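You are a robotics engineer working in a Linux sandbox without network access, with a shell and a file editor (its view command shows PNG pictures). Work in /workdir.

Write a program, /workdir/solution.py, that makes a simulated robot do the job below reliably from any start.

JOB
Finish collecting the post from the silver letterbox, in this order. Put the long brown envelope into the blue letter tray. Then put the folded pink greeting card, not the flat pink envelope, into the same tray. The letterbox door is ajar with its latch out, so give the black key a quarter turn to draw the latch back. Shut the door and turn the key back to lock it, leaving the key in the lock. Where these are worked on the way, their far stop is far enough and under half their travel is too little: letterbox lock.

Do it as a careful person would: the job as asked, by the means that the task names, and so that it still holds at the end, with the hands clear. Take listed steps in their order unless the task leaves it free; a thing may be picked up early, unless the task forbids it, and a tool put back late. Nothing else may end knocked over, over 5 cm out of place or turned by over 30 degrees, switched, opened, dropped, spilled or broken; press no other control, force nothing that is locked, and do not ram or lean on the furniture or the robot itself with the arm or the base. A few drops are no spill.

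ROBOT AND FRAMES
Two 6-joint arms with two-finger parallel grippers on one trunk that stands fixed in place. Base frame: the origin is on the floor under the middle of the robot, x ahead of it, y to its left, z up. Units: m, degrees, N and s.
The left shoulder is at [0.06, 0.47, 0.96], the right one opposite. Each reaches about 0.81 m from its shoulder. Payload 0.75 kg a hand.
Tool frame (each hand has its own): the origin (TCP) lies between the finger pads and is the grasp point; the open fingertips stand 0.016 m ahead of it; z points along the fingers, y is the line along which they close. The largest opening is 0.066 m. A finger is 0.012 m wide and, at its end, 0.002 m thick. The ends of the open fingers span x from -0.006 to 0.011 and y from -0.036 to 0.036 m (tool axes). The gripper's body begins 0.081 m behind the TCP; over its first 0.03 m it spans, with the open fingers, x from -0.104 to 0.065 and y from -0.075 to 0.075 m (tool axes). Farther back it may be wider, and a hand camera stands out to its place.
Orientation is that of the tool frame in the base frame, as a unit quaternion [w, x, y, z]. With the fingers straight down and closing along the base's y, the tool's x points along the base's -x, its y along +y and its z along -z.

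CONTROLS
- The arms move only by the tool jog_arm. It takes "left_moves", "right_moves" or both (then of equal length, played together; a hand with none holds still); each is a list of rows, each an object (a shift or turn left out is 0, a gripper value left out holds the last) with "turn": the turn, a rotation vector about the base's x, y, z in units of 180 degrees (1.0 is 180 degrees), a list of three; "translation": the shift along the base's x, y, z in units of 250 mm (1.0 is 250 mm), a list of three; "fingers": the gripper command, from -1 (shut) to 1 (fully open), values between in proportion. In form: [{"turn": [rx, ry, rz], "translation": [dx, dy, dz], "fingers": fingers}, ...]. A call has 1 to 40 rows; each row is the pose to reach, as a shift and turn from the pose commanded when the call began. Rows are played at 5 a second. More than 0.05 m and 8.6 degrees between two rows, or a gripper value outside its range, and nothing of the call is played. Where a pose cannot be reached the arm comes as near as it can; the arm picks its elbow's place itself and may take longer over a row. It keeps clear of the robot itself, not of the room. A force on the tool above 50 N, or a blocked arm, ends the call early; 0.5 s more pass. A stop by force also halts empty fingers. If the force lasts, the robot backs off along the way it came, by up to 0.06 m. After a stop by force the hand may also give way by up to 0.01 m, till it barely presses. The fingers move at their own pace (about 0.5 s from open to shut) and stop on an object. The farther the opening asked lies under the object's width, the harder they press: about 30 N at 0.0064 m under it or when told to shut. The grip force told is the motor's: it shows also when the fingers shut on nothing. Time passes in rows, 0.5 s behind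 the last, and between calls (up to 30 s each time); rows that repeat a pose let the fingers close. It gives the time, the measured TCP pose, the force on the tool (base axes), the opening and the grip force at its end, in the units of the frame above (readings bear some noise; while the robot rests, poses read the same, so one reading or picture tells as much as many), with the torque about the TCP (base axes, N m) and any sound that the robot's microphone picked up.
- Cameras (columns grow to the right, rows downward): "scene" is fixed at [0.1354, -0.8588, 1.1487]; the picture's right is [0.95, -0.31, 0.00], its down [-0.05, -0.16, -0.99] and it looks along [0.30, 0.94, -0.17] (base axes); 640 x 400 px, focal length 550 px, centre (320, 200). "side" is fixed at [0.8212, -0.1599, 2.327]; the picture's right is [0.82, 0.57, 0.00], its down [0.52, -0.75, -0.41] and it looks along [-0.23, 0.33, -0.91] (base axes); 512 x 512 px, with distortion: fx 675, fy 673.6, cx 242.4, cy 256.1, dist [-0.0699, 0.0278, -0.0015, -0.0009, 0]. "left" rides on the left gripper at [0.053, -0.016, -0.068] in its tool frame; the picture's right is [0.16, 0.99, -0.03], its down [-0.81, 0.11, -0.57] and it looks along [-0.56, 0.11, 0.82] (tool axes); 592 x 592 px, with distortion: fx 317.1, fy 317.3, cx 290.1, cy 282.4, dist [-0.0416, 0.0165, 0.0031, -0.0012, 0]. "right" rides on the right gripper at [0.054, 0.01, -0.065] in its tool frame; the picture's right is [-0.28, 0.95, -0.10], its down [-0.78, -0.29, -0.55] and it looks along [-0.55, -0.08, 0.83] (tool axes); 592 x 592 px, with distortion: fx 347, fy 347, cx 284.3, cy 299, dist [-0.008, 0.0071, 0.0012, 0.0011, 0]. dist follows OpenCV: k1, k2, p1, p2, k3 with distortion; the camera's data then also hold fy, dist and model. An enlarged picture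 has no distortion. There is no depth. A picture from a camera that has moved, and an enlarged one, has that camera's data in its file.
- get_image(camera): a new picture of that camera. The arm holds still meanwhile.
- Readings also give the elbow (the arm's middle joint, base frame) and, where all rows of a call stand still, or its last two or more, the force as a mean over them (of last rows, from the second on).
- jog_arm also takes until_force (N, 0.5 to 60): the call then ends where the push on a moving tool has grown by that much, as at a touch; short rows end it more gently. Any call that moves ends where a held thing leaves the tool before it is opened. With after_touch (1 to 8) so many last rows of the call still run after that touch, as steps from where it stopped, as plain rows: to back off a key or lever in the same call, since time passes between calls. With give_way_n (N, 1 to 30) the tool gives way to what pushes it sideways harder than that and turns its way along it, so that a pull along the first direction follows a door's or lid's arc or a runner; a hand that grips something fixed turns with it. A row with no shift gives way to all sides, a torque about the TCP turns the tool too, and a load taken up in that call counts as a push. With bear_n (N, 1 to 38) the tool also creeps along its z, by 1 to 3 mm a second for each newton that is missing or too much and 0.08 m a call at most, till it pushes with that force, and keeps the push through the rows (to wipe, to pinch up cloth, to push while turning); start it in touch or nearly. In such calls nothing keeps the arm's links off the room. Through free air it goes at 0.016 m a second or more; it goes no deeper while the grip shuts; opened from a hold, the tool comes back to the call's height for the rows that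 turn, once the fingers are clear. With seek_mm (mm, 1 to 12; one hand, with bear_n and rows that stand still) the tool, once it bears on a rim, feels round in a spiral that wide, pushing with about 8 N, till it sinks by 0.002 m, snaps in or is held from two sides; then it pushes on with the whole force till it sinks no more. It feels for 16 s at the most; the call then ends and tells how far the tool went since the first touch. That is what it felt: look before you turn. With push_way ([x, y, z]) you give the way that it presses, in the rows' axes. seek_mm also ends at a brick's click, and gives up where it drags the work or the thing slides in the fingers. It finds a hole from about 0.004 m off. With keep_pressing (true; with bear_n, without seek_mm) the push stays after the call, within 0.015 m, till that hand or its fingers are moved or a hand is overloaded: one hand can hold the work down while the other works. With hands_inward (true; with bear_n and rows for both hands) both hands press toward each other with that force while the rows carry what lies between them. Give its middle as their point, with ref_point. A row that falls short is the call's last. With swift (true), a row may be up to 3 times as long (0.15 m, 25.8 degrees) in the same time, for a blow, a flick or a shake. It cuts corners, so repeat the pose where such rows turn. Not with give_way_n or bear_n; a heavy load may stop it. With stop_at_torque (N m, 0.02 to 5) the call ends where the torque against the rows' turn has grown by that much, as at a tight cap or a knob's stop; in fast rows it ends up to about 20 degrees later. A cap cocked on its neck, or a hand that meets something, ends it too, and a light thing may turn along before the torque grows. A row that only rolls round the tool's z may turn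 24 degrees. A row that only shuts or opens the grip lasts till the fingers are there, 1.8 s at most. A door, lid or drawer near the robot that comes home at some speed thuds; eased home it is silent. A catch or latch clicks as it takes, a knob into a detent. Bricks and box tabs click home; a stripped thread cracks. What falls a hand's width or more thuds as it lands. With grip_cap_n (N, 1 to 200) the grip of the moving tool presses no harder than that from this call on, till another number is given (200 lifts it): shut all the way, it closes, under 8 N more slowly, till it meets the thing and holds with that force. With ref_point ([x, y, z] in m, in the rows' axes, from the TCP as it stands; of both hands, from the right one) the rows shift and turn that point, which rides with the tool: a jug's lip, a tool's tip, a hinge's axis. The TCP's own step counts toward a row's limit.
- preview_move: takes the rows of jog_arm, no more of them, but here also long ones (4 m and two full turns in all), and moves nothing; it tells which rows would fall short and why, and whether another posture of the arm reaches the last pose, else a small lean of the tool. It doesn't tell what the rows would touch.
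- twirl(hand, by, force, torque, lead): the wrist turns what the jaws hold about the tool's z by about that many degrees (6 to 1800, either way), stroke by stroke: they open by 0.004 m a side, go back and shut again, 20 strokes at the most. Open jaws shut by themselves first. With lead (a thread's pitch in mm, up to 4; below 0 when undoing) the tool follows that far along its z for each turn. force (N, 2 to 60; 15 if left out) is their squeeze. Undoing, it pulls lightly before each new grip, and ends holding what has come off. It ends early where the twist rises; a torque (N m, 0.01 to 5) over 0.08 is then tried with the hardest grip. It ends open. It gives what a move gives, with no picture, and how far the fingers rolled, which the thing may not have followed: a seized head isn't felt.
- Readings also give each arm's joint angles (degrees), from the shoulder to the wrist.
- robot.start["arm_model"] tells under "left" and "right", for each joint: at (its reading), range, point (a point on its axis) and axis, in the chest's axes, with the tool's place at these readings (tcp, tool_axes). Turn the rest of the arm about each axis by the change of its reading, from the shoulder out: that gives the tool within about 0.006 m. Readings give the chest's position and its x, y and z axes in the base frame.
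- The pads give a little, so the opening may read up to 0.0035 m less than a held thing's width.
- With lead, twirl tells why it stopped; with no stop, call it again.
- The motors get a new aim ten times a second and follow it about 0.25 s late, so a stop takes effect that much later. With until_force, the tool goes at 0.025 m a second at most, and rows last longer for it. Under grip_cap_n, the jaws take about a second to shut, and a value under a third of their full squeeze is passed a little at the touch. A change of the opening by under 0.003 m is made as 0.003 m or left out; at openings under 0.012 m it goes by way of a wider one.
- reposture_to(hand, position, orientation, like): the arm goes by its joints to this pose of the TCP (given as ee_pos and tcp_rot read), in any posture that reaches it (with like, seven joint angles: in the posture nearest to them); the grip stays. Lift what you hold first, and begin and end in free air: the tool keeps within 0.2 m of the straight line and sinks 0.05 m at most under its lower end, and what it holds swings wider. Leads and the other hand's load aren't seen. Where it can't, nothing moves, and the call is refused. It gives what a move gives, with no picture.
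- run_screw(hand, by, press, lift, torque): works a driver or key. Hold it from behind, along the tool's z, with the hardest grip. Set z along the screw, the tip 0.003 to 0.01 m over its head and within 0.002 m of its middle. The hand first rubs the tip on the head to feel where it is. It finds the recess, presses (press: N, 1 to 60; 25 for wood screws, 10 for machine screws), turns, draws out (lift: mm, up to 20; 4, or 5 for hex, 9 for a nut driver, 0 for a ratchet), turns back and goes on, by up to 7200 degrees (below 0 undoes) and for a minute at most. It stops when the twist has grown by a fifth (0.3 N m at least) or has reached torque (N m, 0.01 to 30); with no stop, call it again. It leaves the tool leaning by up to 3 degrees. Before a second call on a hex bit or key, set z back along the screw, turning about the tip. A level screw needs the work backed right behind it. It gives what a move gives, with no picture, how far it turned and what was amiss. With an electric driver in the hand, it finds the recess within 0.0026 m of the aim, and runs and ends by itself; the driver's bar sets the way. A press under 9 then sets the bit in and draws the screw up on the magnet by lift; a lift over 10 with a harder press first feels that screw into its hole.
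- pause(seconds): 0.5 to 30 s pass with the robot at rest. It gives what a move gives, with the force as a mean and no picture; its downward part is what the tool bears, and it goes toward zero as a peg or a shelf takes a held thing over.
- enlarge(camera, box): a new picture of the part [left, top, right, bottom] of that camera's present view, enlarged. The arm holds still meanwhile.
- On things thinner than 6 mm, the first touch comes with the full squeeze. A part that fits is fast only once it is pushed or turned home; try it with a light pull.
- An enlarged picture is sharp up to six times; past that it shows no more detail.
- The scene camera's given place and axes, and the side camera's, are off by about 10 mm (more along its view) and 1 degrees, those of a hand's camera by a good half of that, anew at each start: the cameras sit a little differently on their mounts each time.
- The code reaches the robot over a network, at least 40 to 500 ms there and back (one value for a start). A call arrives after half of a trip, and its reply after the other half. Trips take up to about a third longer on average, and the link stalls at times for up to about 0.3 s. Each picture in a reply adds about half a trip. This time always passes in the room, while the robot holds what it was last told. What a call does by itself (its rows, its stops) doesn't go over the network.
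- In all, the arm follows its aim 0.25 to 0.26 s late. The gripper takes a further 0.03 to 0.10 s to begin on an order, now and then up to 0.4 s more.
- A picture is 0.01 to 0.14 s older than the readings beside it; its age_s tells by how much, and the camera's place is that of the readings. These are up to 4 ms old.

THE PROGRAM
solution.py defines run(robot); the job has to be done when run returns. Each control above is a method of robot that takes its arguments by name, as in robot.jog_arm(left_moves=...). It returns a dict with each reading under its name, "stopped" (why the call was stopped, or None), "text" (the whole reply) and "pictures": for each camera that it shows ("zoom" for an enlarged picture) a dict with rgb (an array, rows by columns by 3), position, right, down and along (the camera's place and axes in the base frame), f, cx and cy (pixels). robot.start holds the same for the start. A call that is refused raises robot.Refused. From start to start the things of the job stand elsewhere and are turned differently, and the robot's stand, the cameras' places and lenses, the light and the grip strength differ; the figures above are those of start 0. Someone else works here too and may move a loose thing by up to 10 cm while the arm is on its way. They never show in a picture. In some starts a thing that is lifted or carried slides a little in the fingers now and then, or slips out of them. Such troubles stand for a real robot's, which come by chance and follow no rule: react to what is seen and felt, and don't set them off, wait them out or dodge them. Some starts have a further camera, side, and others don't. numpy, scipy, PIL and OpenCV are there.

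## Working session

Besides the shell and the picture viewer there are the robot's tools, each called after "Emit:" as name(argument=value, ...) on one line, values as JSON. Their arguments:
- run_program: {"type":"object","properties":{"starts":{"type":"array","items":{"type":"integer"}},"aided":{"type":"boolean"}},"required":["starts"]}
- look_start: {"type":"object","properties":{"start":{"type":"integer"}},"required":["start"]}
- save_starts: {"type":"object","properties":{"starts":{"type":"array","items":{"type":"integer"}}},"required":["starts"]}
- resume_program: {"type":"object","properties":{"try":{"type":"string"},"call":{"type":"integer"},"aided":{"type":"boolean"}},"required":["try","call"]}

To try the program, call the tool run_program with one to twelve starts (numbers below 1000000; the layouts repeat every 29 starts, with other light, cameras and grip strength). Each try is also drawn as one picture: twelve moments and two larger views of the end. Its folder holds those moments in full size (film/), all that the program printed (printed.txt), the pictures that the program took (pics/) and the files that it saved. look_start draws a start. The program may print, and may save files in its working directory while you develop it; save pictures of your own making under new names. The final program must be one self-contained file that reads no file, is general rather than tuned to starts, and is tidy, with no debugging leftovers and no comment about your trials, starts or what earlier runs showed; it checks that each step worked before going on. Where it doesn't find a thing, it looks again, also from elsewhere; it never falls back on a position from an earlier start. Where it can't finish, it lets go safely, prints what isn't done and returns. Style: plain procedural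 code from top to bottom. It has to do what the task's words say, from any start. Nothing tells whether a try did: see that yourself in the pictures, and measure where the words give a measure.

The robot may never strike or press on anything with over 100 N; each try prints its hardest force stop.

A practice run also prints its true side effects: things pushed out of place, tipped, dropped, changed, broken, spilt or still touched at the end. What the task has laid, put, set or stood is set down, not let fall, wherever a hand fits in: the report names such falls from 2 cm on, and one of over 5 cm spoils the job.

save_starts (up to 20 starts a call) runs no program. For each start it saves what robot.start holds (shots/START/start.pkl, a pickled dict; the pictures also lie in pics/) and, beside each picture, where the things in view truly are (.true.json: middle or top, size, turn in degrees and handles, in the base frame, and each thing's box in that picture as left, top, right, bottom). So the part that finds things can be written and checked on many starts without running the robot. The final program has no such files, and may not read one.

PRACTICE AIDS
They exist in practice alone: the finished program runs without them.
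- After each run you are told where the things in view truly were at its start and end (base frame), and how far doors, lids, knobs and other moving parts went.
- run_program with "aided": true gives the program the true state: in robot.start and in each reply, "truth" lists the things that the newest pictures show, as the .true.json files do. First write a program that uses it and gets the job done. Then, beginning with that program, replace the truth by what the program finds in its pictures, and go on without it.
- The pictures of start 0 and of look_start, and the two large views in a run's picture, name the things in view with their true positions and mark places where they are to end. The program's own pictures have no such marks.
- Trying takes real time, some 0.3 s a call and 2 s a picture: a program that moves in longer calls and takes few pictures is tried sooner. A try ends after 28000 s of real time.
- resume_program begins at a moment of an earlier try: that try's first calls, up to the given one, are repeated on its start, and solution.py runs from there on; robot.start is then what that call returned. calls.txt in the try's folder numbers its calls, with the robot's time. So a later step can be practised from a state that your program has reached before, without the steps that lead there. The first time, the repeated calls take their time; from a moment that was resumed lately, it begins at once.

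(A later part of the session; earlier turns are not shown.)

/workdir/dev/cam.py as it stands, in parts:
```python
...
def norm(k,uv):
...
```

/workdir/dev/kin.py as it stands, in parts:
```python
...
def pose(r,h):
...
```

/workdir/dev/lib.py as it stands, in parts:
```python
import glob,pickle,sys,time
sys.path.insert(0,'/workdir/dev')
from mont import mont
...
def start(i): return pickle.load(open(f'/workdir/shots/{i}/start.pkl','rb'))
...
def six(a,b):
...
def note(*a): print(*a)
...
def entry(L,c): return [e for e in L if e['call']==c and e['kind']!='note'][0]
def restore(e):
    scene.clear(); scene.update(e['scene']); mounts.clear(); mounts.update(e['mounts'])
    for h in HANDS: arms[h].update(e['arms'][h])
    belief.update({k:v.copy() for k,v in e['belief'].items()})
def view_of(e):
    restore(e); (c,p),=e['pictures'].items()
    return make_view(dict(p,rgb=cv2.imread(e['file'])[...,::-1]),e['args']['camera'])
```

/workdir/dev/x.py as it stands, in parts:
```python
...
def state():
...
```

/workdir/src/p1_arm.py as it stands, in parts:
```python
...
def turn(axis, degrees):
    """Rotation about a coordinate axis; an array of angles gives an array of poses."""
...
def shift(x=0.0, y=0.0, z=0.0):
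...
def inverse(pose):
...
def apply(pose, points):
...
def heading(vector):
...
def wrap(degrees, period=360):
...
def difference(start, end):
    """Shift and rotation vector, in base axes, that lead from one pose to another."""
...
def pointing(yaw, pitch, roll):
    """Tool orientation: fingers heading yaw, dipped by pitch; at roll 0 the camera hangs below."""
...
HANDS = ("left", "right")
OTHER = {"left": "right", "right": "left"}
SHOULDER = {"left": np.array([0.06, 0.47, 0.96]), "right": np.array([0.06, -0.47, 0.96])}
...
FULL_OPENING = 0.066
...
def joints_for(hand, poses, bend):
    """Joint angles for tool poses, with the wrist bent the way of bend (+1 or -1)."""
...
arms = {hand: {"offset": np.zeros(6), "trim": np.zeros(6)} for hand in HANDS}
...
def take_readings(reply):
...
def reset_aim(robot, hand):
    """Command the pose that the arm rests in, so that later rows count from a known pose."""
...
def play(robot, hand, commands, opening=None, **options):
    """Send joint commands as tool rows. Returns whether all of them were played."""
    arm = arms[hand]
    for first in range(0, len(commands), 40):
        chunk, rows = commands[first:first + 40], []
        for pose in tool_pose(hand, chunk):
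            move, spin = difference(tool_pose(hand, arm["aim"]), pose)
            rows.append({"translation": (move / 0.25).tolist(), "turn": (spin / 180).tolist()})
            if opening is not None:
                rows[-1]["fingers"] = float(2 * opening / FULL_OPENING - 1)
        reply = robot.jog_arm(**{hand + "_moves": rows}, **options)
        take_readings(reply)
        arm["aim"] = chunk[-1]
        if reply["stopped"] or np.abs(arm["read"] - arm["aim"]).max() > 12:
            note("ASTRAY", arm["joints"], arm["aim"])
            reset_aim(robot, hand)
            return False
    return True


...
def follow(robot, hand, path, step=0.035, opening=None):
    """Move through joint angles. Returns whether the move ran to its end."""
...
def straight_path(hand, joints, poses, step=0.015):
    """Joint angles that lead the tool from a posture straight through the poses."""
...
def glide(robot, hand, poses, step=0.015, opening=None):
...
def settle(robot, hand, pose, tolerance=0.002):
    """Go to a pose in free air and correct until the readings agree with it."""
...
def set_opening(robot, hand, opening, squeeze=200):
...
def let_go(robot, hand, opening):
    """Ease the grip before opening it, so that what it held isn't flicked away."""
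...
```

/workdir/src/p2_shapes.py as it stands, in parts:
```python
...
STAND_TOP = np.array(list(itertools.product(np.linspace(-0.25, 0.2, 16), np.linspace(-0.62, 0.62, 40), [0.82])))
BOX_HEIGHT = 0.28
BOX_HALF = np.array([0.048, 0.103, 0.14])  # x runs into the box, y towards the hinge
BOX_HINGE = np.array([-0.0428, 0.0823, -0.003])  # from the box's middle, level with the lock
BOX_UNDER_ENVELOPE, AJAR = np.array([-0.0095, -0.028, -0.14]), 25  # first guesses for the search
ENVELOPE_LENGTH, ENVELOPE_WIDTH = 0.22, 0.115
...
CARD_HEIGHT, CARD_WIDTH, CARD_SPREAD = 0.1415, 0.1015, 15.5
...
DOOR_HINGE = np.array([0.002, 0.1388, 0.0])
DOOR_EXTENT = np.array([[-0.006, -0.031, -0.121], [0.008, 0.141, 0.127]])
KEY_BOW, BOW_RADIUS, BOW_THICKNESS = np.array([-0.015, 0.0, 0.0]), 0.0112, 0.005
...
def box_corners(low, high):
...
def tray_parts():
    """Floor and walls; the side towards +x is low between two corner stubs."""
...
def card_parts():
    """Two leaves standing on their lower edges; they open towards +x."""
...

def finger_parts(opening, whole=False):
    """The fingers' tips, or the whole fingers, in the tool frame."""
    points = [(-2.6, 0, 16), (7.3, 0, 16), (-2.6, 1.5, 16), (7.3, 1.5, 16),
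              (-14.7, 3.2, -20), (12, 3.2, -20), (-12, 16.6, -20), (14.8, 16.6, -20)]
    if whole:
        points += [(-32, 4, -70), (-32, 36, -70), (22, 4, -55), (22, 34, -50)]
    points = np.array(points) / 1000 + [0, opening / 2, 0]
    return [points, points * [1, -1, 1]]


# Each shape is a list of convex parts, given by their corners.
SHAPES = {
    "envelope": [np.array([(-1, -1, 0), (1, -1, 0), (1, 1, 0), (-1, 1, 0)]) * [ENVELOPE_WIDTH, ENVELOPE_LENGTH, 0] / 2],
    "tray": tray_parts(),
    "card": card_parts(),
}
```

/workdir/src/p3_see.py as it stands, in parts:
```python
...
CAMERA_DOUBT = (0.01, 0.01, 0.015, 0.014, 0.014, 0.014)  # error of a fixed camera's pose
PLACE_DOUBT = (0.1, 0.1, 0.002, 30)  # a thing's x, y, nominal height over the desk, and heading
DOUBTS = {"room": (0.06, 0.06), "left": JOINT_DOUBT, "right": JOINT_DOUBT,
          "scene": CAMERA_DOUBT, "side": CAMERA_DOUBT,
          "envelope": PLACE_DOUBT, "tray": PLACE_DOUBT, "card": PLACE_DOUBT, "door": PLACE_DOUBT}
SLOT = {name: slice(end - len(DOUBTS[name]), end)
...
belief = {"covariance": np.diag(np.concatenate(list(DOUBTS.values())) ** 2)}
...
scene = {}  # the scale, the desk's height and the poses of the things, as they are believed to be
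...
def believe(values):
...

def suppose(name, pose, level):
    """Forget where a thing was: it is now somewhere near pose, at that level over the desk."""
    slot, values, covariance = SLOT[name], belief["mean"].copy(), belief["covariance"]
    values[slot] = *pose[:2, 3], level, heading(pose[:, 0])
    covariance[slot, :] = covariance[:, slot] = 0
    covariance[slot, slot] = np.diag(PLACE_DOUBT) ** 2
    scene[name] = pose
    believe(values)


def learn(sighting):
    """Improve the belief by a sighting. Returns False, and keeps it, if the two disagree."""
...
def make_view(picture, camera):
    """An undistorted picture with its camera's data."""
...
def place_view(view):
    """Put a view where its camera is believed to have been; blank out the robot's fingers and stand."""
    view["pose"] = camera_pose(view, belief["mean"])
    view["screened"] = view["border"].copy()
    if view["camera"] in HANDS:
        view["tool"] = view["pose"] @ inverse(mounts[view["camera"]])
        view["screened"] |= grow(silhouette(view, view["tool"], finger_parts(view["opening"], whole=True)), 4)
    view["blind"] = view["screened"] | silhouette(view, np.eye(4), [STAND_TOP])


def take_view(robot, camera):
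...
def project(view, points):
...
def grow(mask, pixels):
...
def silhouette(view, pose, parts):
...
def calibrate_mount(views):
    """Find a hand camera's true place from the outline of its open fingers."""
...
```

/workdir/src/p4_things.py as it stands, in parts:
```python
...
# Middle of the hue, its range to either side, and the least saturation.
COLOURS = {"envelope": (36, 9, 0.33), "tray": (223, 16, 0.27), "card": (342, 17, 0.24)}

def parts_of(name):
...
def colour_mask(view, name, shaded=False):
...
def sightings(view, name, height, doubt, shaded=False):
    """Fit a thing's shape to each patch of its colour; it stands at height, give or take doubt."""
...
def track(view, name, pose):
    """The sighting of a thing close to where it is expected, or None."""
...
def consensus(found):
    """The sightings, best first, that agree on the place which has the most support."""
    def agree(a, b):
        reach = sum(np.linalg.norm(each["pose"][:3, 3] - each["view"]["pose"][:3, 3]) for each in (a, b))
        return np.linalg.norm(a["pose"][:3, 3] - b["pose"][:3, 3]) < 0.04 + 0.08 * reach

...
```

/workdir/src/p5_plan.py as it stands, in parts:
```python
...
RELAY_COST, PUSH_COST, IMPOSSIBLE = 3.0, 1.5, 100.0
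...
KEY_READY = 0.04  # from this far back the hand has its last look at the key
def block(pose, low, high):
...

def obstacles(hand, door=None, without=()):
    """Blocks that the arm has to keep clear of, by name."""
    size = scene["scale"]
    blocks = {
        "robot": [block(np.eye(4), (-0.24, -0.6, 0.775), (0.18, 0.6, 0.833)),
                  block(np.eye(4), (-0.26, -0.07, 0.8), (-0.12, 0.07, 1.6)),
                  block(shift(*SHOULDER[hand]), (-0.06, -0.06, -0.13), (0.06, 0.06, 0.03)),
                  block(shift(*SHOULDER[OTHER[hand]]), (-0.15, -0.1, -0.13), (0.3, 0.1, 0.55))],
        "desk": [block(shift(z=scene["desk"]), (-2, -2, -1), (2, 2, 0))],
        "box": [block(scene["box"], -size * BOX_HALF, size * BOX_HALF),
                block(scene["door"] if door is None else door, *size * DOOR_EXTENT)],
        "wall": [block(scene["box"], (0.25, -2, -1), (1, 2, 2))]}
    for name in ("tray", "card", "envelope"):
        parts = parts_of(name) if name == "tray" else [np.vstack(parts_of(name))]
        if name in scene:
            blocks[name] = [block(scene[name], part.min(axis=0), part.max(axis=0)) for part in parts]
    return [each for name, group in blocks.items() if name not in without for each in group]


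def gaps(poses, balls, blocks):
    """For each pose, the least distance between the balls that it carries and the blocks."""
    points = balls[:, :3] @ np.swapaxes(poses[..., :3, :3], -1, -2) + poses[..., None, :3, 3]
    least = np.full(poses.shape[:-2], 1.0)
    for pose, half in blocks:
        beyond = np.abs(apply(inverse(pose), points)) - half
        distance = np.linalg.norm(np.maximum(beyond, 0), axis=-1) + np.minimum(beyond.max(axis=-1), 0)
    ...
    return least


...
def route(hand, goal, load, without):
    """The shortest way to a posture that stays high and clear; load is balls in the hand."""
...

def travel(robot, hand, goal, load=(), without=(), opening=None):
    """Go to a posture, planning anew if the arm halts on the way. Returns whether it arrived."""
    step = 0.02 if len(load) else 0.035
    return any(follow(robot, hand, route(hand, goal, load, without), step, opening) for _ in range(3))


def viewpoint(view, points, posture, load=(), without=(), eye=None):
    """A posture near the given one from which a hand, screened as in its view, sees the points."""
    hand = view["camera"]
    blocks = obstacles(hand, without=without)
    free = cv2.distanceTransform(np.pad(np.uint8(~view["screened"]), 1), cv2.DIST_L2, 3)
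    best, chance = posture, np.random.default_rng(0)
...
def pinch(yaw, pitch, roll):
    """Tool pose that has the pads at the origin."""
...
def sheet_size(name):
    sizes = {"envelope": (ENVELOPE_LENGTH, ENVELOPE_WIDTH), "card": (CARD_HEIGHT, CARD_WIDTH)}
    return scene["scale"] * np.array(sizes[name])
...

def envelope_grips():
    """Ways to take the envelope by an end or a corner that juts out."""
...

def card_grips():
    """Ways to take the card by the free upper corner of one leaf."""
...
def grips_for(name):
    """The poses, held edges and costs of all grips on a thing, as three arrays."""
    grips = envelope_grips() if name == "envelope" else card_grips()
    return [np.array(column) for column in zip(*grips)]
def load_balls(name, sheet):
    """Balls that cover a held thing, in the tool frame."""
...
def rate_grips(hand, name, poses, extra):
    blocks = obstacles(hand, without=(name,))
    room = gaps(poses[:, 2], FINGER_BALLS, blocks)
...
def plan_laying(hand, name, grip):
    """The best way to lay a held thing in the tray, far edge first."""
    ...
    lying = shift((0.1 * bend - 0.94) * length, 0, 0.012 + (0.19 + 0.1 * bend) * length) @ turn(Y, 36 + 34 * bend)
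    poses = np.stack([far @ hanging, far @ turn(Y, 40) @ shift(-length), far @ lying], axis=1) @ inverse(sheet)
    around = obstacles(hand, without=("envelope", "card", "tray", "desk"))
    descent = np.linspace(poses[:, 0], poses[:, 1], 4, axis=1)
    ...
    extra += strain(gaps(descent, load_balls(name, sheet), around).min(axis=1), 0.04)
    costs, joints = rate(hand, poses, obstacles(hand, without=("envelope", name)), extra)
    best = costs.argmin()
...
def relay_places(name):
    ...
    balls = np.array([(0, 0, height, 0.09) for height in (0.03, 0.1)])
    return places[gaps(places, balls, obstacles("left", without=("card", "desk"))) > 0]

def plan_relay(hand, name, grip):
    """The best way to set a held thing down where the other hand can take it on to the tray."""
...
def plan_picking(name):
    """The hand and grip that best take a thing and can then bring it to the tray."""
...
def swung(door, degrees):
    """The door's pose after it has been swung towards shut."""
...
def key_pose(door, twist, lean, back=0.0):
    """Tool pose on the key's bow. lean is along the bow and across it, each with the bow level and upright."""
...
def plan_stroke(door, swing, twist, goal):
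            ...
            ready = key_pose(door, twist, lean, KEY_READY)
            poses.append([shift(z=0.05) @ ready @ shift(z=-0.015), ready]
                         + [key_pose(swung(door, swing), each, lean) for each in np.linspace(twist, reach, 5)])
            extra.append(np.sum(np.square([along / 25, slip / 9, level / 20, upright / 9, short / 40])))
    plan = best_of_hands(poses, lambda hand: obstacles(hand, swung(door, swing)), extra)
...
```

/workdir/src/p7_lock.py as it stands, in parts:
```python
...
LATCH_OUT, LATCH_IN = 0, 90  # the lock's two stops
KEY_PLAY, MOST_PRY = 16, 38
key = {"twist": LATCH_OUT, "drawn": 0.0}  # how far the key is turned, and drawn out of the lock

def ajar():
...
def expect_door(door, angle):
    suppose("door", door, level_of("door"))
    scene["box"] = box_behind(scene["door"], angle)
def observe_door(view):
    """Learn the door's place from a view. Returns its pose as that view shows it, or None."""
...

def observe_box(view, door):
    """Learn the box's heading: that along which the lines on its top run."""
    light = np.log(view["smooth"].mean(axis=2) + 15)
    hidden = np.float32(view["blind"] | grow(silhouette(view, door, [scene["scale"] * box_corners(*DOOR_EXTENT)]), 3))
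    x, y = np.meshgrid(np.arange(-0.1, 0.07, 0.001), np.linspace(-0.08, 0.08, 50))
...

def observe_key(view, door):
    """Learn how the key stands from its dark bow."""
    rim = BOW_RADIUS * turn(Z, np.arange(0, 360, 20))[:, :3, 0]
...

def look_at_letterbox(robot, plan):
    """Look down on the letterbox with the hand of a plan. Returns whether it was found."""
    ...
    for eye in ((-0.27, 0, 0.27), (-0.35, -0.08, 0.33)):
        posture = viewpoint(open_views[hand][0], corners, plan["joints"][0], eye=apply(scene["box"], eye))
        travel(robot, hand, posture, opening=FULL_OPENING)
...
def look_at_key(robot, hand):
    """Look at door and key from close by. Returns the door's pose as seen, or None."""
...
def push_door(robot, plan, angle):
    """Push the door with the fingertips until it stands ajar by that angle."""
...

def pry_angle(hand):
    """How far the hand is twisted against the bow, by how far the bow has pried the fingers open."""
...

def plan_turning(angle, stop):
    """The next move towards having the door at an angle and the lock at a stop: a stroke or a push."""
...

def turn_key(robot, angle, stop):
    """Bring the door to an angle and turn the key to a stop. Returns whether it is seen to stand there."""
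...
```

```bash
cd /workdir && cp -r src src_024 && python3 - <<'E'
def sub(p,*pairs):
    s=open(p).read()
    for a,b in zip(pairs[::2],pairs[1::2]):
        assert s.count(a)==1,(p,a,s.count(a)); s=s.replace(a,b)
    open(p,'w').write(s)
def cut(p,a,b,new):
    s=open(p).read(); i=s.index(a); j=s.index(b,i) if b else len(s); open(p,'w').write(s[:i]+new+s[j:])
open('dev/ed.py','w').write('''def sub(p,*pairs):
    p='/workdir/src/'+p; s=open(p).read()
    for a,b in zip(pairs[::2],pairs[1::2]):
        assert s.count(a)==1,(p,a,s.count(a)); s=s.replace(a,b)
    open(p,'w').write(s)
def cut(p,a,b,new):
    p='/workdir/src/'+p; s=open(p).read(); i=s.index(a); j=s.index(b,i) if b else len(s); open(p,'w').write(s[:i]+new+s[j:])
''')
sub('src/p1_arm.py','''        arm["aim"] = chunk[-1]
''','''        arm.update(aim=chunk[-1], slipped="left the tool" in str(reply["stopped"]))
''')
sub('src/p2_shapes.py','''def finger_parts(''','''def raised_leaf():
    """Frame on the fold of a card that lies on one leaf; x runs up the other leaf."""
    return shift(-CARD_WIDTH / 2) @ turn(Y, -2 * CARD_SPREAD)


def rectangle(x, y):
    return np.array([(-1, -1, 0), (1, -1, 0), (1, 1, 0), (-1, 1, 0)]) * [x, y, 0] / 2


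def fallen_card_parts():
    leaf = rectangle(CARD_WIDTH, CARD_HEIGHT)
    return [leaf, apply(raised_leaf() @ shift(CARD_WIDTH / 2), leaf)]


def finger_parts(''')
cut('src/p2_shapes.py','SHAPES = {',None,'''SHAPES = {"envelope": [rectangle(ENVELOPE_WIDTH, ENVELOPE_LENGTH)], "tray": tray_parts(),
          "card": card_parts(), "fallen card": fallen_card_parts()}
LEVELS = {"envelope": 2 * BOX_HALF[2], "door": BOX_HALF[2] + BOX_HINGE[2]}  # the others stand on the desk
''')
sub('src/p2_shapes.py','BOX_HEIGHT = 0.28\n','')
sub('src/p3_see.py','''          "scene": CAMERA_DOUBT, "side": CAMERA_DOUBT,
          "envelope": PLACE_DOUBT, "tray": PLACE_DOUBT, "card": PLACE_DOUBT, "door": PLACE_DOUBT}''',
'''          "scene": CAMERA_DOUBT, "side": CAMERA_DOUBT, **dict.fromkeys([*SHAPES, "door"], PLACE_DOUBT)}''',
'''def suppose(name, pose, level):
    """Forget where a thing was: it is now somewhere near pose, at that level over the desk."""''','''def suppose(name, pose):
    """Forget where a thing was: it is now somewhere near pose."""''',
'*pose[:2, 3], level, heading','*pose[:2, 3], LEVELS.get(name, 0), heading',
'silhouette(view, np.eye(4), [STAND_TOP])','silhouette(view, np.eye(4), [STAND_TOP, *ARM_FEET])')
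sub('src/p2_shapes.py','BOX_HALF = np','''ARM_FEET = [place + apply(shift(z=z), radius * turn(Z, range(0, 360, 30))[:, :3, 0])
            for place in SHOULDER.values() for z, radius in ((-0.11, 0.09), (-0.05, 0.075), (0.02, 0.06))]
BOX_HALF = np''')
sub('src/p4_things.py','"card": (342, 17, 0.24)}','\n           "card": (342, 17, 0.24), "fallen card": (342, 17, 0.24)}')
s=open('src/p4_things.py').read().replace('0.27), \n','0.27),\n'); open('src/p4_things.py','w').write(s)
cut('src/p5_plan.py','def obstacles','def gaps','''def obstacles(hand, door=None, without=()):
    """Blocks that the arm has to keep clear of, but for the things named."""
    size = scene["scale"]
    blocks = {"robot": [block(np.eye(4), (-0.24, -0.6, 0.775), (0.18, 0.6, 0.833)),
                        block(np.eye(4), (-0.26, -0.07, 0.8), (-0.12, 0.07, 1.6)),
                        block(shift(*SHOULDER[hand]), (-0.075, -0.075, -0.13), (0.075, 0.075, 0.03)),
                        block(shift(*SHOULDER[OTHER[hand]]), (-0.15, -0.1, -0.13), (0.3, 0.1, 0.55))],
              "desk": [block(shift(z=scene["desk"]), (-2, -2, -1), (2, 2, 0))]}
    if "box" in scene:
        blocks["box"] = [block(scene["box"], -size * BOX_HALF, size * BOX_HALF),
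                         block(scene["door"] if door is None else door, *size * DOOR_EXTENT)]
        blocks["wall"] = [block(scene["box"], (0.25, -2, -1), (1, 2, 2))]
    for name in SHAPES.keys() & scene.keys():
        parts = parts_of(name) if name == "tray" else [np.vstack(parts_of(name))]
        blocks[name] = [block(scene[name], part.min(axis=0), part.max(axis=0)) for part in parts]
    return [each for name, group in blocks.items() if name not in without for each in group]


''')
cut('src/p5_plan.py','def travel','def viewpoint','''def travel(robot, hand, goal, load=(), without=(), opening=None):
    """Go to a posture, planning anew if the arm halts on the way. Returns whether it arrived."""
    for _ in range(3):
        if follow(robot, hand, route(hand, goal, load, without), 0.02 if len(load) else 0.035, opening):
            return True
        if arms[hand]["slipped"]:
            break
    return False


''')
sub('src/p5_plan.py','"card": (CARD_HEIGHT, CARD_WIDTH)}','"card": (CARD_HEIGHT, CARD_WIDTH),\n             "fallen card": (CARD_WIDTH, CARD_HEIGHT)}')
cut('src/p5_plan.py','def envelope_grips','def card_grips','''def edge_grips(name):
    """Ways to take the envelope by an end that juts out, or the fallen card by its raised edge."""
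    length, width = sheet_size(name)
    if name == "envelope":
        edges, tilts = turn(Z, [-90, 90]) @ shift(-length / 2), [4]
    else:
        edges, tilts = [shift(-length / 2) @ turn(Y, -2 * CARD_SPREAD) @ shift(length) @ turn(Z, 180)], [4, 20, 35]
    for edge, tilt, yaw, roll in itertools.product(edges, tilts, range(-120, 121, 15), (-90, 90)):
        hold = edge @ shift(0.014, (0.016 - width / 2) * np.clip(yaw / 75, -1, 1)) @ turn(Z, yaw)
        grasp = hold @ pinch(0, tilt, roll)
        poses = [hold @ pinch(0, 32, roll) @ shift(z=-0.1), grasp @ shift(z=-0.045), grasp,
                 shift(z=0.07) @ grasp @ shift(z=-0.02)]
        yield poses, inverse(hold @ pinch(0, 0, roll)) @ edge, (yaw / 90) ** 2 + (tilt / 25) ** 2


''')
sub('src/p5_plan.py','envelope_grips() if name == "envelope" else card_grips()','card_grips() if name == "card" else edge_grips(name)',
'''    poses = np.stack([far @ hanging''','''    if name == "fallen card":  # it doesn't bend between its fold and its edge
        lying = turn(Y, 34 + 24 * bend) @ shift(-length)
    poses = np.stack([far @ hanging''',
'without=("envelope", "card", "tray", "desk"))','without=(name, "tray", "desk"))',
'obstacles(hand, without=("envelope", name))','obstacles(hand, without=(name,))',
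'without=("card", "desk")','without=(name, "desk")',
'[shift(z=0.05) @ ready @ shift(z=-0.015), ready]','[shift(z=0.05) @ ready, ready]','short / 40','short / 33')
sub('src/p2_shapes.py','''def raised_leaf():
    """Frame on the fold of a card that lies on one leaf; x runs up the other leaf."""
    return shift(-CARD_WIDTH / 2) @ turn(Y, -2 * CARD_SPREAD)


''','','''def fallen_card_parts():
    leaf = rectangle(CARD_WIDTH, CARD_HEIGHT)
    return [leaf, apply(raised_leaf() @ shift(CARD_WIDTH / 2), leaf)]''','''def fallen_card_parts():
    """One leaf lying flat and the other rising over it; they open towards +x."""
    leaf = rectangle(CARD_WIDTH, CARD_HEIGHT)
    return [leaf, apply(shift(-CARD_WIDTH / 2) @ turn(Y, -2 * CARD_SPREAD) @ shift(CARD_WIDTH / 2), leaf)]''')
E
cat > src/p6_post.py <<'E'


# ---------------------------------------------------------------- finding things

open_views = {}  # a view from each hand with its fingers wide open


def lookout(hand, inward=0):
    """Posture with the hand high up and looking down, turned that far towards the other arm."""
    waist = turn(Z, -inward if hand == "left" else inward)
    return joints_for(hand, shift(*SHOULDER[hand]) @ waist @ shift(0.25, 0, 0.28) @ pointing(0, 82, 0), 1)


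def park(robot, hand):
    if np.abs(arms[hand]["joints"] - lookout(hand)).max() > 5:
        travel(robot, hand, lookout(hand))


def fixed_views(robot):
    return [take_view(robot, camera) for camera in robot.start["pictures"] if camera not in HANDS]


def get_ready(robot):
    """Raise both arms and calibrate their cameras. Returns the views taken on the way."""
    take_readings(robot.start)
    believe(belief["mean"])
    views = []
    for hand in HANDS:
        views.append(make_view(robot.start["pictures"][hand], hand))
        reset_aim(robot, hand)
        for inward in (50, 0):
            raised = np.r_[arms[hand]["joints"][0], lookout(hand)[1:]]
            follow(robot, hand, [raised, lookout(hand, inward)], opening=FULL_OPENING)
            views.append(take_view(robot, hand))
        calibrate_mount(views[-3:])
        open_views[hand] = views[-1]
    return views + fixed_views(robot)


def view_of_place(robot, place, aside=0.0):
    """A view down on a place from the nearer hand."""
    hand = min(HANDS, key=lambda hand: np.linalg.norm(place - SHOULDER[hand]))
    facing = shift(*place) @ turn(Z, heading(place - SHOULDER[hand]))
    ring = apply(facing, 0.17 * turn(Z, range(0, 360, 30))[:, :3, 0])
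    posture = np.r_[heading(facing[:, 0]), lookout(hand)[1:]]
    eye = apply(facing, [-0.1, aside, 1.27 - place[2]])
    park(robot, OTHER[hand])
    travel(robot, hand, viewpoint(open_views[hand], ring, posture, eye=eye), opening=FULL_OPENING)
    return take_view(robot, hand)


def find(robot, names, views, place=None):
    """Find a thing that has one of several shapes: in the views, near a place, or all around.

    Returns the name of its shape, or None.
    """
    doubt = max(0.015, np.sqrt(belief["covariance"][1, 1]))
    sweep = list(itertools.product((50, 0, -45, -90, 80), HANDS))
    found, visited = [], []
    for _ in range(16):
        for view, name in itertools.product(views, names):
            place_view(view)
            found += sightings(view, name, scene["desk"] + scene["scale"] * LEVELS.get(name, 0), doubt)
        group = consensus(found)
        note("group", [(each["name"][0], each["view"]["camera"][:2], round(each["score"], 2)) for each in group])
        if len(group) > 1 and group[0]["score"] > 0.82:
            break
        place = group[0]["pose"][:3, 3] if group else place
        visits = 3 if place is None else sum(np.linalg.norm(place - each) < 0.15 for each in visited)
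        if visits < (3 if group else 1):
            visited.append(place)
            views = [view_of_place(robot, place, (0, 0.2, -0.2)[visits])]
        elif sweep:
            inward, hand = sweep.pop(0)
            travel(robot, hand, lookout(hand, inward), opening=FULL_OPENING)
            views = [take_view(robot, hand)]
        else:
            break
    for name in names:
        scene.pop(name, None)
    if not group:
        return None
    name = group[0]["name"]
    suppose(name, group[0]["pose"])
    for each in group:
        alike = track(each["view"], name, shift(*each["pose"][:3, 3]) @ turn(Z, heading(scene[name][:, 0])))
        if alike and alike["score"] > 0.85 * group[0]["score"]:
            learn(alike)
    return name


def place_letterbox():
    """Guess where the letterbox and its door are from the envelope that lies on it."""
    flipped = 180 * (scene["envelope"][0, 0] < 0)
    scene["box"] = scene["envelope"] @ turn(Z, flipped) @ shift(*scene["scale"] * BOX_UNDER_ENVELOPE)
    shut = scene["box"] @ shift(*scene["scale"] * (BOX_HINGE - DOOR_HINGE))
    suppose("door", swung(shut, -AJAR))


def blank_out(view, name):
    """The view with whatever has a thing's colour counted as hiding what is behind it."""
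    hidden = grow(colour_mask(view, name, shaded=True), 5)
    return dict(view, screened=view["screened"] | hidden, blind=view["blind"] | hidden)


def observe(view, name):
    """Learn a thing's place from a view, be it where it was expected or not. Returns if it is seen."""
    tracked = track(view, name, scene[name])
    note("track", name, tracked and (round(tracked["agreement"], 2), round(tracked["score"], 2), six(scene[name], tracked["pose"])))
    if tracked and tracked["agreement"] > 0.6 and learn(tracked):
        return True
    found = sightings(view, name, scene[name][2, 3], 0.015, shaded=True) + [tracked] * bool(tracked)
    best = max(found, key=lambda each: each["score"], default=None)
    note("look", name, best and (round(best["score"], 2), six(scene[name], best["pose"])))
    if best is None or best["score"] < 0.78:
        return False
    suppose(name, best["pose"])
    return learn(best)


def landmarks(name):
    """Points along a thing's edges."""
    edges = [np.linspace(part, np.roll(part, 1, axis=0), 3, endpoint=False) for part in parts_of(name)]
    return apply(scene[name], np.concatenate(edges, axis=1).reshape(-1, 3))


def near(pose, other, distance, degrees):
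    move, spin = difference(pose, other)
    return np.linalg.norm(move) < distance and np.linalg.norm(spin) < degrees


# ---------------------------------------------------------------- the post

def shows_at_pads(view, name, tool):
    """Whether a thing's colour shows just ahead of the fingertips of a tool pose."""
    ahead = silhouette(view, tool, [box_corners((-0.03, -0.015, 0.005), (0.02, 0.015, 0.08))])
    note("shows", int(colour_mask(view, name, shaded=True)[ahead].sum()))
    return colour_mask(view, name, shaded=True)[ahead].sum() > 200


def pick(robot, name, plan):
    """Look at a thing from ever closer, pinch it and lift it. Returns whether it is held."""
    hand, expected, poses = plan["hand"], scene[name], grips_for(name)[0][plan["grip"]]
    park(robot, OTHER[hand])
    overview = viewpoint(open_views[hand], landmarks(name), plan["joints"][0])
    if not (travel(robot, hand, overview, opening=FULL_OPENING)
            and observe(take_view(robot, hand), name) and near(scene[name], expected, 0.03, 15)
            and follow(robot, hand, straight_path(hand, plan["joints"][0], scene[name] @ poses[0])[-1:])):
        return False
    view = take_view(robot, hand)
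    if not ((observe(view, name) or shows_at_pads(view, name, scene[name] @ poses[2]))
            and near(scene[name], expected, 0.04, 20)):
        return False
    look, ready, pinching, lifted = scene[name] @ poses
    if glide(robot, hand, ready, opening=0.042) and settle(robot, hand, ready, 0.004):
        settle(robot, hand, pinching, 0.003)
        set_opening(robot, hand, 0.0)
        if glide(robot, hand, lifted) and shows_at_pads(take_view(robot, hand), name, arms[hand]["pose"]):
            return True
        if arms[hand]["slipped"]:
            return False
        glide(robot, hand, shift(z=0.004) @ pinching, 0.008)
        set_opening(robot, hand, 0.03)
    glide(robot, hand, [ready, look])
    return False


def set_down(robot, hand, name, grip, place):
    """Set a held thing down as it stood before, but at that place."""
    poses, sheets, _ = grips_for(name)
    look, ready, pinching, _ = shift(z=0.005) @ place @ poses[grip]
    above = rate_grips(hand, name, place @ poses[[grip]], 0.0)[1][0, 3]
    if travel(robot, hand, above, load_balls(name, sheets[grip]), (name,)):
        settle(robot, hand, shift(z=0.025) @ pinching, 0.004)
        if not arms[hand]["slipped"]:
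            glide(robot, hand, pinching, 0.006)
            set_opening(robot, hand, 0.03)
            glide(robot, hand, [ready, look])


def deliver(robot, name, hand, grip):
    """Lay a held thing in the tray, or else set it down for the other hand. Returns whether it was laid."""
    load = load_balls(name, grips_for(name)[1][grip])
    sure = False
    for _ in range(5):
        plan, expected = plan_laying(hand, name, grip), scene["tray"]
        note("lay", round(plan["cost"], 1))
        relay = plan_relay(hand, name, grip) if plan["cost"] > RELAY_COST + 1 else plan
        if relay["cost"] < min(plan["cost"] - 1, IMPOSSIBLE):
            set_down(robot, hand, name, grip, relay["place"])
            return False
        if plan["cost"] >= IMPOSSIBLE or not travel(robot, hand, plan["joints"][0], load, (name,)):
            break
        view = blank_out(take_view(robot, hand), name)
        if observe(blank_out(view, "envelope"), "tray") or sure:
            if near(scene["tray"], expected, 0.02, 6):
                return lay(robot, hand, scene["tray"] @ inverse(expected) @ plan["poses"])
        elif travel(robot, hand, viewpoint(view, landmarks("tray"), plan["joints"][0], load, (name,)), load, (name,)):
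            observe(blank_out(take_view(robot, hand), name), "tray")
            sure = True
        else:
            break
    if not arms[hand]["slipped"]:
        set_down(robot, hand, name, grip, scene[name])
    return False


def lay(robot, hand, poses):
    """Lower a held thing into the tray, let go and rise again. Returns whether it was let go there."""
    hover, _, lying = poses
    for way in (poses, lying):
        if glide(robot, hand, way) or arms[hand]["slipped"]:
            break
    set_opening(robot, hand, 0.04)
    clear = arms[hand]["pose"] @ shift(z=-0.04)
    glide(robot, hand, [clear, shift(z=0.08) @ clear, hover])
    return True


def lies_in_tray(robot, name):
    """Whether a thing's colour is seen to lie within the tray."""
    for aside in (0, 0.15):
        view = view_of_place(robot, scene["tray"][:3, 3], aside)
        observe(view, "tray")
        place_view(view)
        tray = grow(silhouette(view, scene["tray"], [np.vstack(parts_of("tray"))]), 8) & ~view["blind"]
        floor = silhouette(view, scene["tray"], parts_of("tray")[-1:])
        labels = cv2.connectedComponents(colour_mask(view, name, shaded=True))[1]
        patch = (labels > 0) & np.isin(labels, labels[floor])
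        note("in tray", round(patch[tray].mean(), 2), round((patch & tray).sum() / (patch.sum() + 1), 2))
        if (patch & tray).sum() > max(0.03 * tray.sum(), 0.7 * patch.sum()):
            return True
    return False


def put_in_tray(robot, names):
    """Bring a thing, in whichever of its shapes it is found, into the tray. Returns whether it is there."""
    name = next(name for name in names if name in scene)
    for _ in range(7):
        plan, place = plan_picking(name), scene[name][:3, 3]
        note("pick", name, plan["hand"], plan["grip"], round(plan["cost"], 1))
        if plan["cost"] < IMPOSSIBLE and pick(robot, name, plan):
            laid = deliver(robot, name, plan["hand"], plan["grip"])
            place = np.r_[arms[plan["hand"]]["pose"][:2, 3], place[2]]
            del scene[name]
            if laid and lies_in_tray(robot, name):
                return True
        name = find(robot, names, [view_of_place(robot, place, -0.1)] + fixed_views(robot), place)
        if name is None or near(shift(*scene[name][:3, 3]), shift(*scene["tray"][:3, 3]), 0.14, 1):
            return lies_in_tray(robot, names[0])
    return False
E
cat > src/p9_run.py <<'E'


# ---------------------------------------------------------------- the job

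def do_job(robot):
    """Work through the steps in their order. Returns what isn't done, or None."""
    views = get_ready(robot)
    if not find(robot, ["envelope"], views):
        return "the brown envelope wasn't found, so nothing was begun"
    place_letterbox()
    if not (find(robot, ["card"], views) and find(robot, ["tray"], views)):
        return "the card or the tray wasn't found, so nothing was begun"
    place_letterbox()
    note("survey", round(scene["scale"], 3), round(scene["desk"], 3))
    if not put_in_tray(robot, ["envelope"]):
        return "the envelope and the card aren't in the tray, and the letterbox isn't locked"
    if not put_in_tray(robot, ["card", "fallen card"]):
        return "the card isn't in the tray, and the letterbox isn't locked"
    if not lock_letterbox(robot):
        return "the letterbox isn't seen to be shut and locked with its key in"
    return None


def run(robot):
    undone = do_job(robot)
    for hand in HANDS:
        park(robot, hand)
    if undone:
        print("Not done:", undone)
E
python3 - <<'E'
import sys; sys.path.insert(0,'/workdir/dev')
from ed import *
sub('p4_things.py','''        return np.linalg.norm(a["pose"][:3, 3] - b["pose"][:3, 3]) < 0.04 + 0.08 * reach''','''        return a["name"] == b["name"] and np.linalg.norm(a["pose"][:3, 3] - b["pose"][:3, 3]) < 0.04 + 0.08 * reach''')
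sub('p7_lock.py','suppose("door", door, level_of("door"))','suppose("door", door)','open_views[hand][0]','open_views[hand]',
'KEY_PLAY, MOST_PRY = 16, 38','KEY_PLAY, MOST_PRY = 17, 38',
'key = {"twist": LATCH_OUT, "drawn": 0.0}  # how far the key is turned, and drawn out of the lock','key = {"twist": LATCH_OUT, "drawn": 0.0, "skew": 0}  # a key that is drawn out of the lock may stand askew')
cut('p7_lock.py','def observe_key','def look_at_letterbox','''def unseated(drawn, skew):
    """Where a key that is drawn out stands, in the door's frame."""
    return turn(Z, skew) @ shift(-drawn)


def observe_key(view, door, states):
    """Learn from its dark bow which of the states (twist, drawn, skew) the key is in."""
    rim = BOW_RADIUS * turn(Z, range(0, 360, 20))[:, :3, 0]
    bow = scene["scale"] * (KEY_BOW + np.vstack([rim + [0, 0, side * BOW_THICKNESS / 2] for side in (-1, 1)]))
    middle = apply(door, bow.mean(axis=0))
    zoom = 3000 * np.linalg.norm(middle - view["pose"][:3, 3]) / view["lens"][0, 0]
    warp = np.diag([zoom, zoom, 1])
    warp[:2, 2] = 80 - zoom * project(view, middle)
    dark = cv2.warpAffine(-np.log(view["smooth"].max(axis=2) + 15), warp[:2], (160, 160), borderMode=cv2.BORDER_REPLICATE)
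    crop = dict(view, lens=warp @ view["lens"], rgb=dark)
    scores = {}
    for twist, drawn, skew in states:
        shape = np.float32(silhouette(crop, door @ unseated(drawn, skew) @ turn(X, twist), [bow]))[3:-3, 3:-3]
        shape -= cv2.GaussianBlur(shape, (0, 0), 6)
        scores[twist, drawn, skew] = cv2.matchTemplate(dark, shape, cv2.TM_CCORR).max() / (np.linalg.norm(shape) + 1e-6)
    key["twist"], key["drawn"], key["skew"] = max(scores, key=scores.get)
    note("KEY", key["twist"], round(1000 * key["drawn"]), key["skew"], round(max(scores.values())), state())


''')
sub('p7_lock.py','''            observe_box(view, door)
''','''            observe_box(view, door)
            loose = itertools.product([key["twist"]], (0.007, 0.01, 0.013), range(-12, 13, 4))
            observe_key(view, door, [(key["twist"], 0, 0), (key["twist"], 0.002, 0), *loose])
''','observe_key(view, door)\n','observe_key(view, door, [(twist, key["drawn"], key["skew"]) for twist in range(-30, 121, 3)])\n')
cut('p7_lock.py','def pry_angle','def plan_turning','''def pry_angle(hand, thickness):
    """How far the hand is twisted against the bow, by how far the bow has pried the fingers open."""
    angles = np.radians(np.arange(50))
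    widths = 0.0093 * np.tan(angles) + thickness / np.cos(angles)
    return np.interp(arms[hand]["opening"], widths, np.degrees(angles))


def twist_key(robot, plan, door, stop):
    """Turn the pinched key until the lock is felt at a stop, then ease off. Returns whether it got there."""
    hand, twist, way = plan["hand"], key["twist"], np.sign(plan["reach"] - key["twist"])
    thickness, pry = arms[hand]["opening"], 0
    lack = way * (stop - twist) + KEY_PLAY  # what the lock still has to turn
    while lack > -5 and pry < MOST_PRY and way * (plan["reach"] - twist) > 1:
        step = min(np.clip(min(lack - 4, MOST_PRY - pry), 5, 24), way * (plan["reach"] - twist))
        key["twist"] = twist = twist + way * step
        if not glide(robot, hand, key_pose(door, twist, plan["lean"]), 0.004):
            return False
        pry = pry_angle(hand, thickness)
        before, lack = lack, way * (stop - twist) + KEY_PLAY + pry
        note("t%.0f w%.1f" % (twist, arms[hand]["opening"] * 1000), state())
        if lack < 4 and before - lack < step / 3:
            break
    key["twist"] = stop - way * (lack if lack > 4 else 0.5)
    glide(robot, hand, key_pose(door, key["twist"], plan["lean"]), 0.004)
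    return lack < 4


def stroke(robot, plan, door, angle, stop):
    """Pinch the key, swing the door by it to an angle, turn it and let go. Returns if it met the stop."""
    hand, lean, turned = plan["hand"], plan["lean"], False
    set_opening(robot, hand, 0.035)
    if settle(robot, hand, key_pose(door @ unseated(key["drawn"], key["skew"]), key["twist"], lean), 0.001):
        set_opening(robot, hand, 0.0)
        note("held", arms[hand]["opening"])
        if 0.002 < arms[hand]["opening"] < 0.008:
            straight = door @ shift(-key["drawn"])
            door = shift(z=0.0005) @ swung(door, max(0, ajar() - angle))
            expect_door(door, np.clip(angle, 0, ajar()))
            if glide(robot, hand, [key_pose(each, key["twist"], lean) for each in (straight, door)], 0.004):
                turned = twist_key(robot, plan, door, stop)
        if arms[hand]["opening"] > 0.002:
            let_go(robot, hand, 0.025)
    glide(robot, hand, arms[hand]["pose"] @ shift(z=-KEY_READY), 0.006)
    set_opening(robot, hand, FULL_OPENING)
    return turned


''')
cut('p7_lock.py','def turn_key',None,'''def turn_key(robot, angle, stop, tries=8):
    """Bring the door to an angle and turn the key to a stop. Returns whether it is seen to stand there."""
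    for _ in range(tries):
        if not look_at_letterbox(robot, plan_turning(angle, stop)):
            return False
        plan = plan_turning(angle, stop)
        hand, planned = plan["hand"], key["twist"]
        if plan["cost"] >= IMPOSSIBLE:
            return False
        park(robot, OTHER[hand])
        if "grip" in plan:
            push_door(robot, plan, max(angle - 2, 0))
        elif travel(robot, hand, plan["joints"][0], opening=FULL_OPENING):
            settle(robot, hand, key_pose(scene["door"], planned, plan["lean"], KEY_READY), 0.003)
            door = look_at_key(robot, hand)
            if door is not None and abs(key["twist"] - planned) < 20:
                turned = stroke(robot, plan, door, angle, stop)
                if look_at_key(robot, hand) is not None and turned and abs(key["twist"] - stop) < 13:
                    return True
    return False


def lock_letterbox(robot):
    """Draw the latch back, shut the door and lock it. Returns whether it is seen shut with the key in."""
    for _ in range(2):
        if not (turn_key(robot, 12, LATCH_IN) and turn_key(robot, -1.5, LATCH_OUT)
                and look_at_letterbox(robot, plan_turning(0, LATCH_OUT))):
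            return False
        if ajar() < 4:
            if key["drawn"] > 0.005:
                turn_key(robot, 0, LATCH_OUT, tries=1)
            return True
    return False
''')
E
python3 - <<'E'
s=open('/workdir/dev/lib.py').read()
s=s.replace("    belief.update({k:v.copy() for k,v in e['belief'].items()})\n","""    belief.update({k:v.copy() for k,v in e['belief'].items()})
    if len(belief['mean'])==42:
        ix=list(range(38))+list(range(34,42)); belief['mean']=belief['mean'][ix]; belief['covariance']=belief['covariance'][np.ix_(ix,ix)]+np.diag([0]*38+[1]*4+[0]*4)
""")+"def state(): return ''\n"
open('/workdir/dev/lib.py','w').write(s)
E
cat > dev/a31.py <<'E'
# drawn/skew from the high views
from lib import *
import lib,re,os
lib.note=lambda *a:None
for d in sorted(glob.glob('/workdir/runs/0*_start*')):
    run,i=re.findall(r'(\d+)_start(\d+)',d)[0]
    if run not in sys.argv[1:] or not os.path.exists(d+'/log.pkl'): continue
    L=load(run,int(i)); o=[]
    for n in [e for e in L if e['kind']=='note' and e['text'].startswith('BOX')]:
        e=entry(L,n['call']); v=view_of(e); K=e['all']['letterbox lock']; k=e['all']['black key']
        off=(np.array(k['centre'])-K['pivot'])@turn(Z,heading(K['axis']))[:3,:3]*1000
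        door=observe_door(v); t=K['now']
        observe_key(v,door,[(t,0,0),(t,0.002,0),*itertools.product([t],(0.007,0.01,0.013),range(-12,13,4))])
        o.append('%d,%d(%d,%d)'%(key['drawn']*1000,key['skew'],-off[0]-2,wrap(k['yaw']-heading(K['axis']),180)))
    print(i,*o)
E
python3 dev/a31.py 023 024
```

```text
0 0,0(0,0) 0,0(1,0) 0,0(1,0) 0,0(0,0)
1 0,0(0,0) 0,0(0,-1) 0,0(0,-2)
17 0,0(0,0) 0,0(0,1) 0,0(0,0) 0,0(0,0) 0,0(0,0) 0,0(0,0) 0,0(0,0) 0,0(0,0) 0,0(0,0) 0,0(0,0) 0,0(0,1) 0,0(0,0) 0,0(0,2) 0,0(0,2) 0,0(0,0)
2 0,0(0,0) 0,0(1,0) 0,0(0,0) 0,0(0,-2)
7 0,0(0,0) 0,0(0,0) 0,0(0,1)
75 0,0(0,0) 0,0(1,0) 0,0(0,0)
1013 0,0(0,0) 0,0(0,0) 0,0(0,-1) 0,0(0,0)
1020 13,-4(0,0) 0,0(0,0) 0,0(0,0)
118 0,0(0,0) 0,0(0,0) 0,0(0,0) 0,0(0,-1) 0,0(0,-1)
119 0,0(1,0) 0,0(0,0) 0,0(0,0) 0,0(0,0) 0,0(0,0) 0,0(0,0) 0,0(1,1) 10,8(10,6) 10,8(11,8) 13,0(11,2) 13,8(10,8) 13,-8(9,-3)
122 0,0(0,0) 0,0(0,0) 10,0(8,1) 10,-4(10,-2) 10,-4(10,-4) 10,0(9,2)
126 0,0(0,0) 0,0(0,0) 0,0(0,0) 13,8(10,10) 13,8(9,9) 13,4(10,9) 10,8(9,5) 10,4(9,4) 7,0(7,0)
127 0,0(0,0)
136 0,0(0,0) 0,0(0,0) 0,0(0,-1) 0,0(0,-1)
144
2045 0,0(0,0) 0,0(0,0) 0,0(0,-1) 0,0(0,-1)
```

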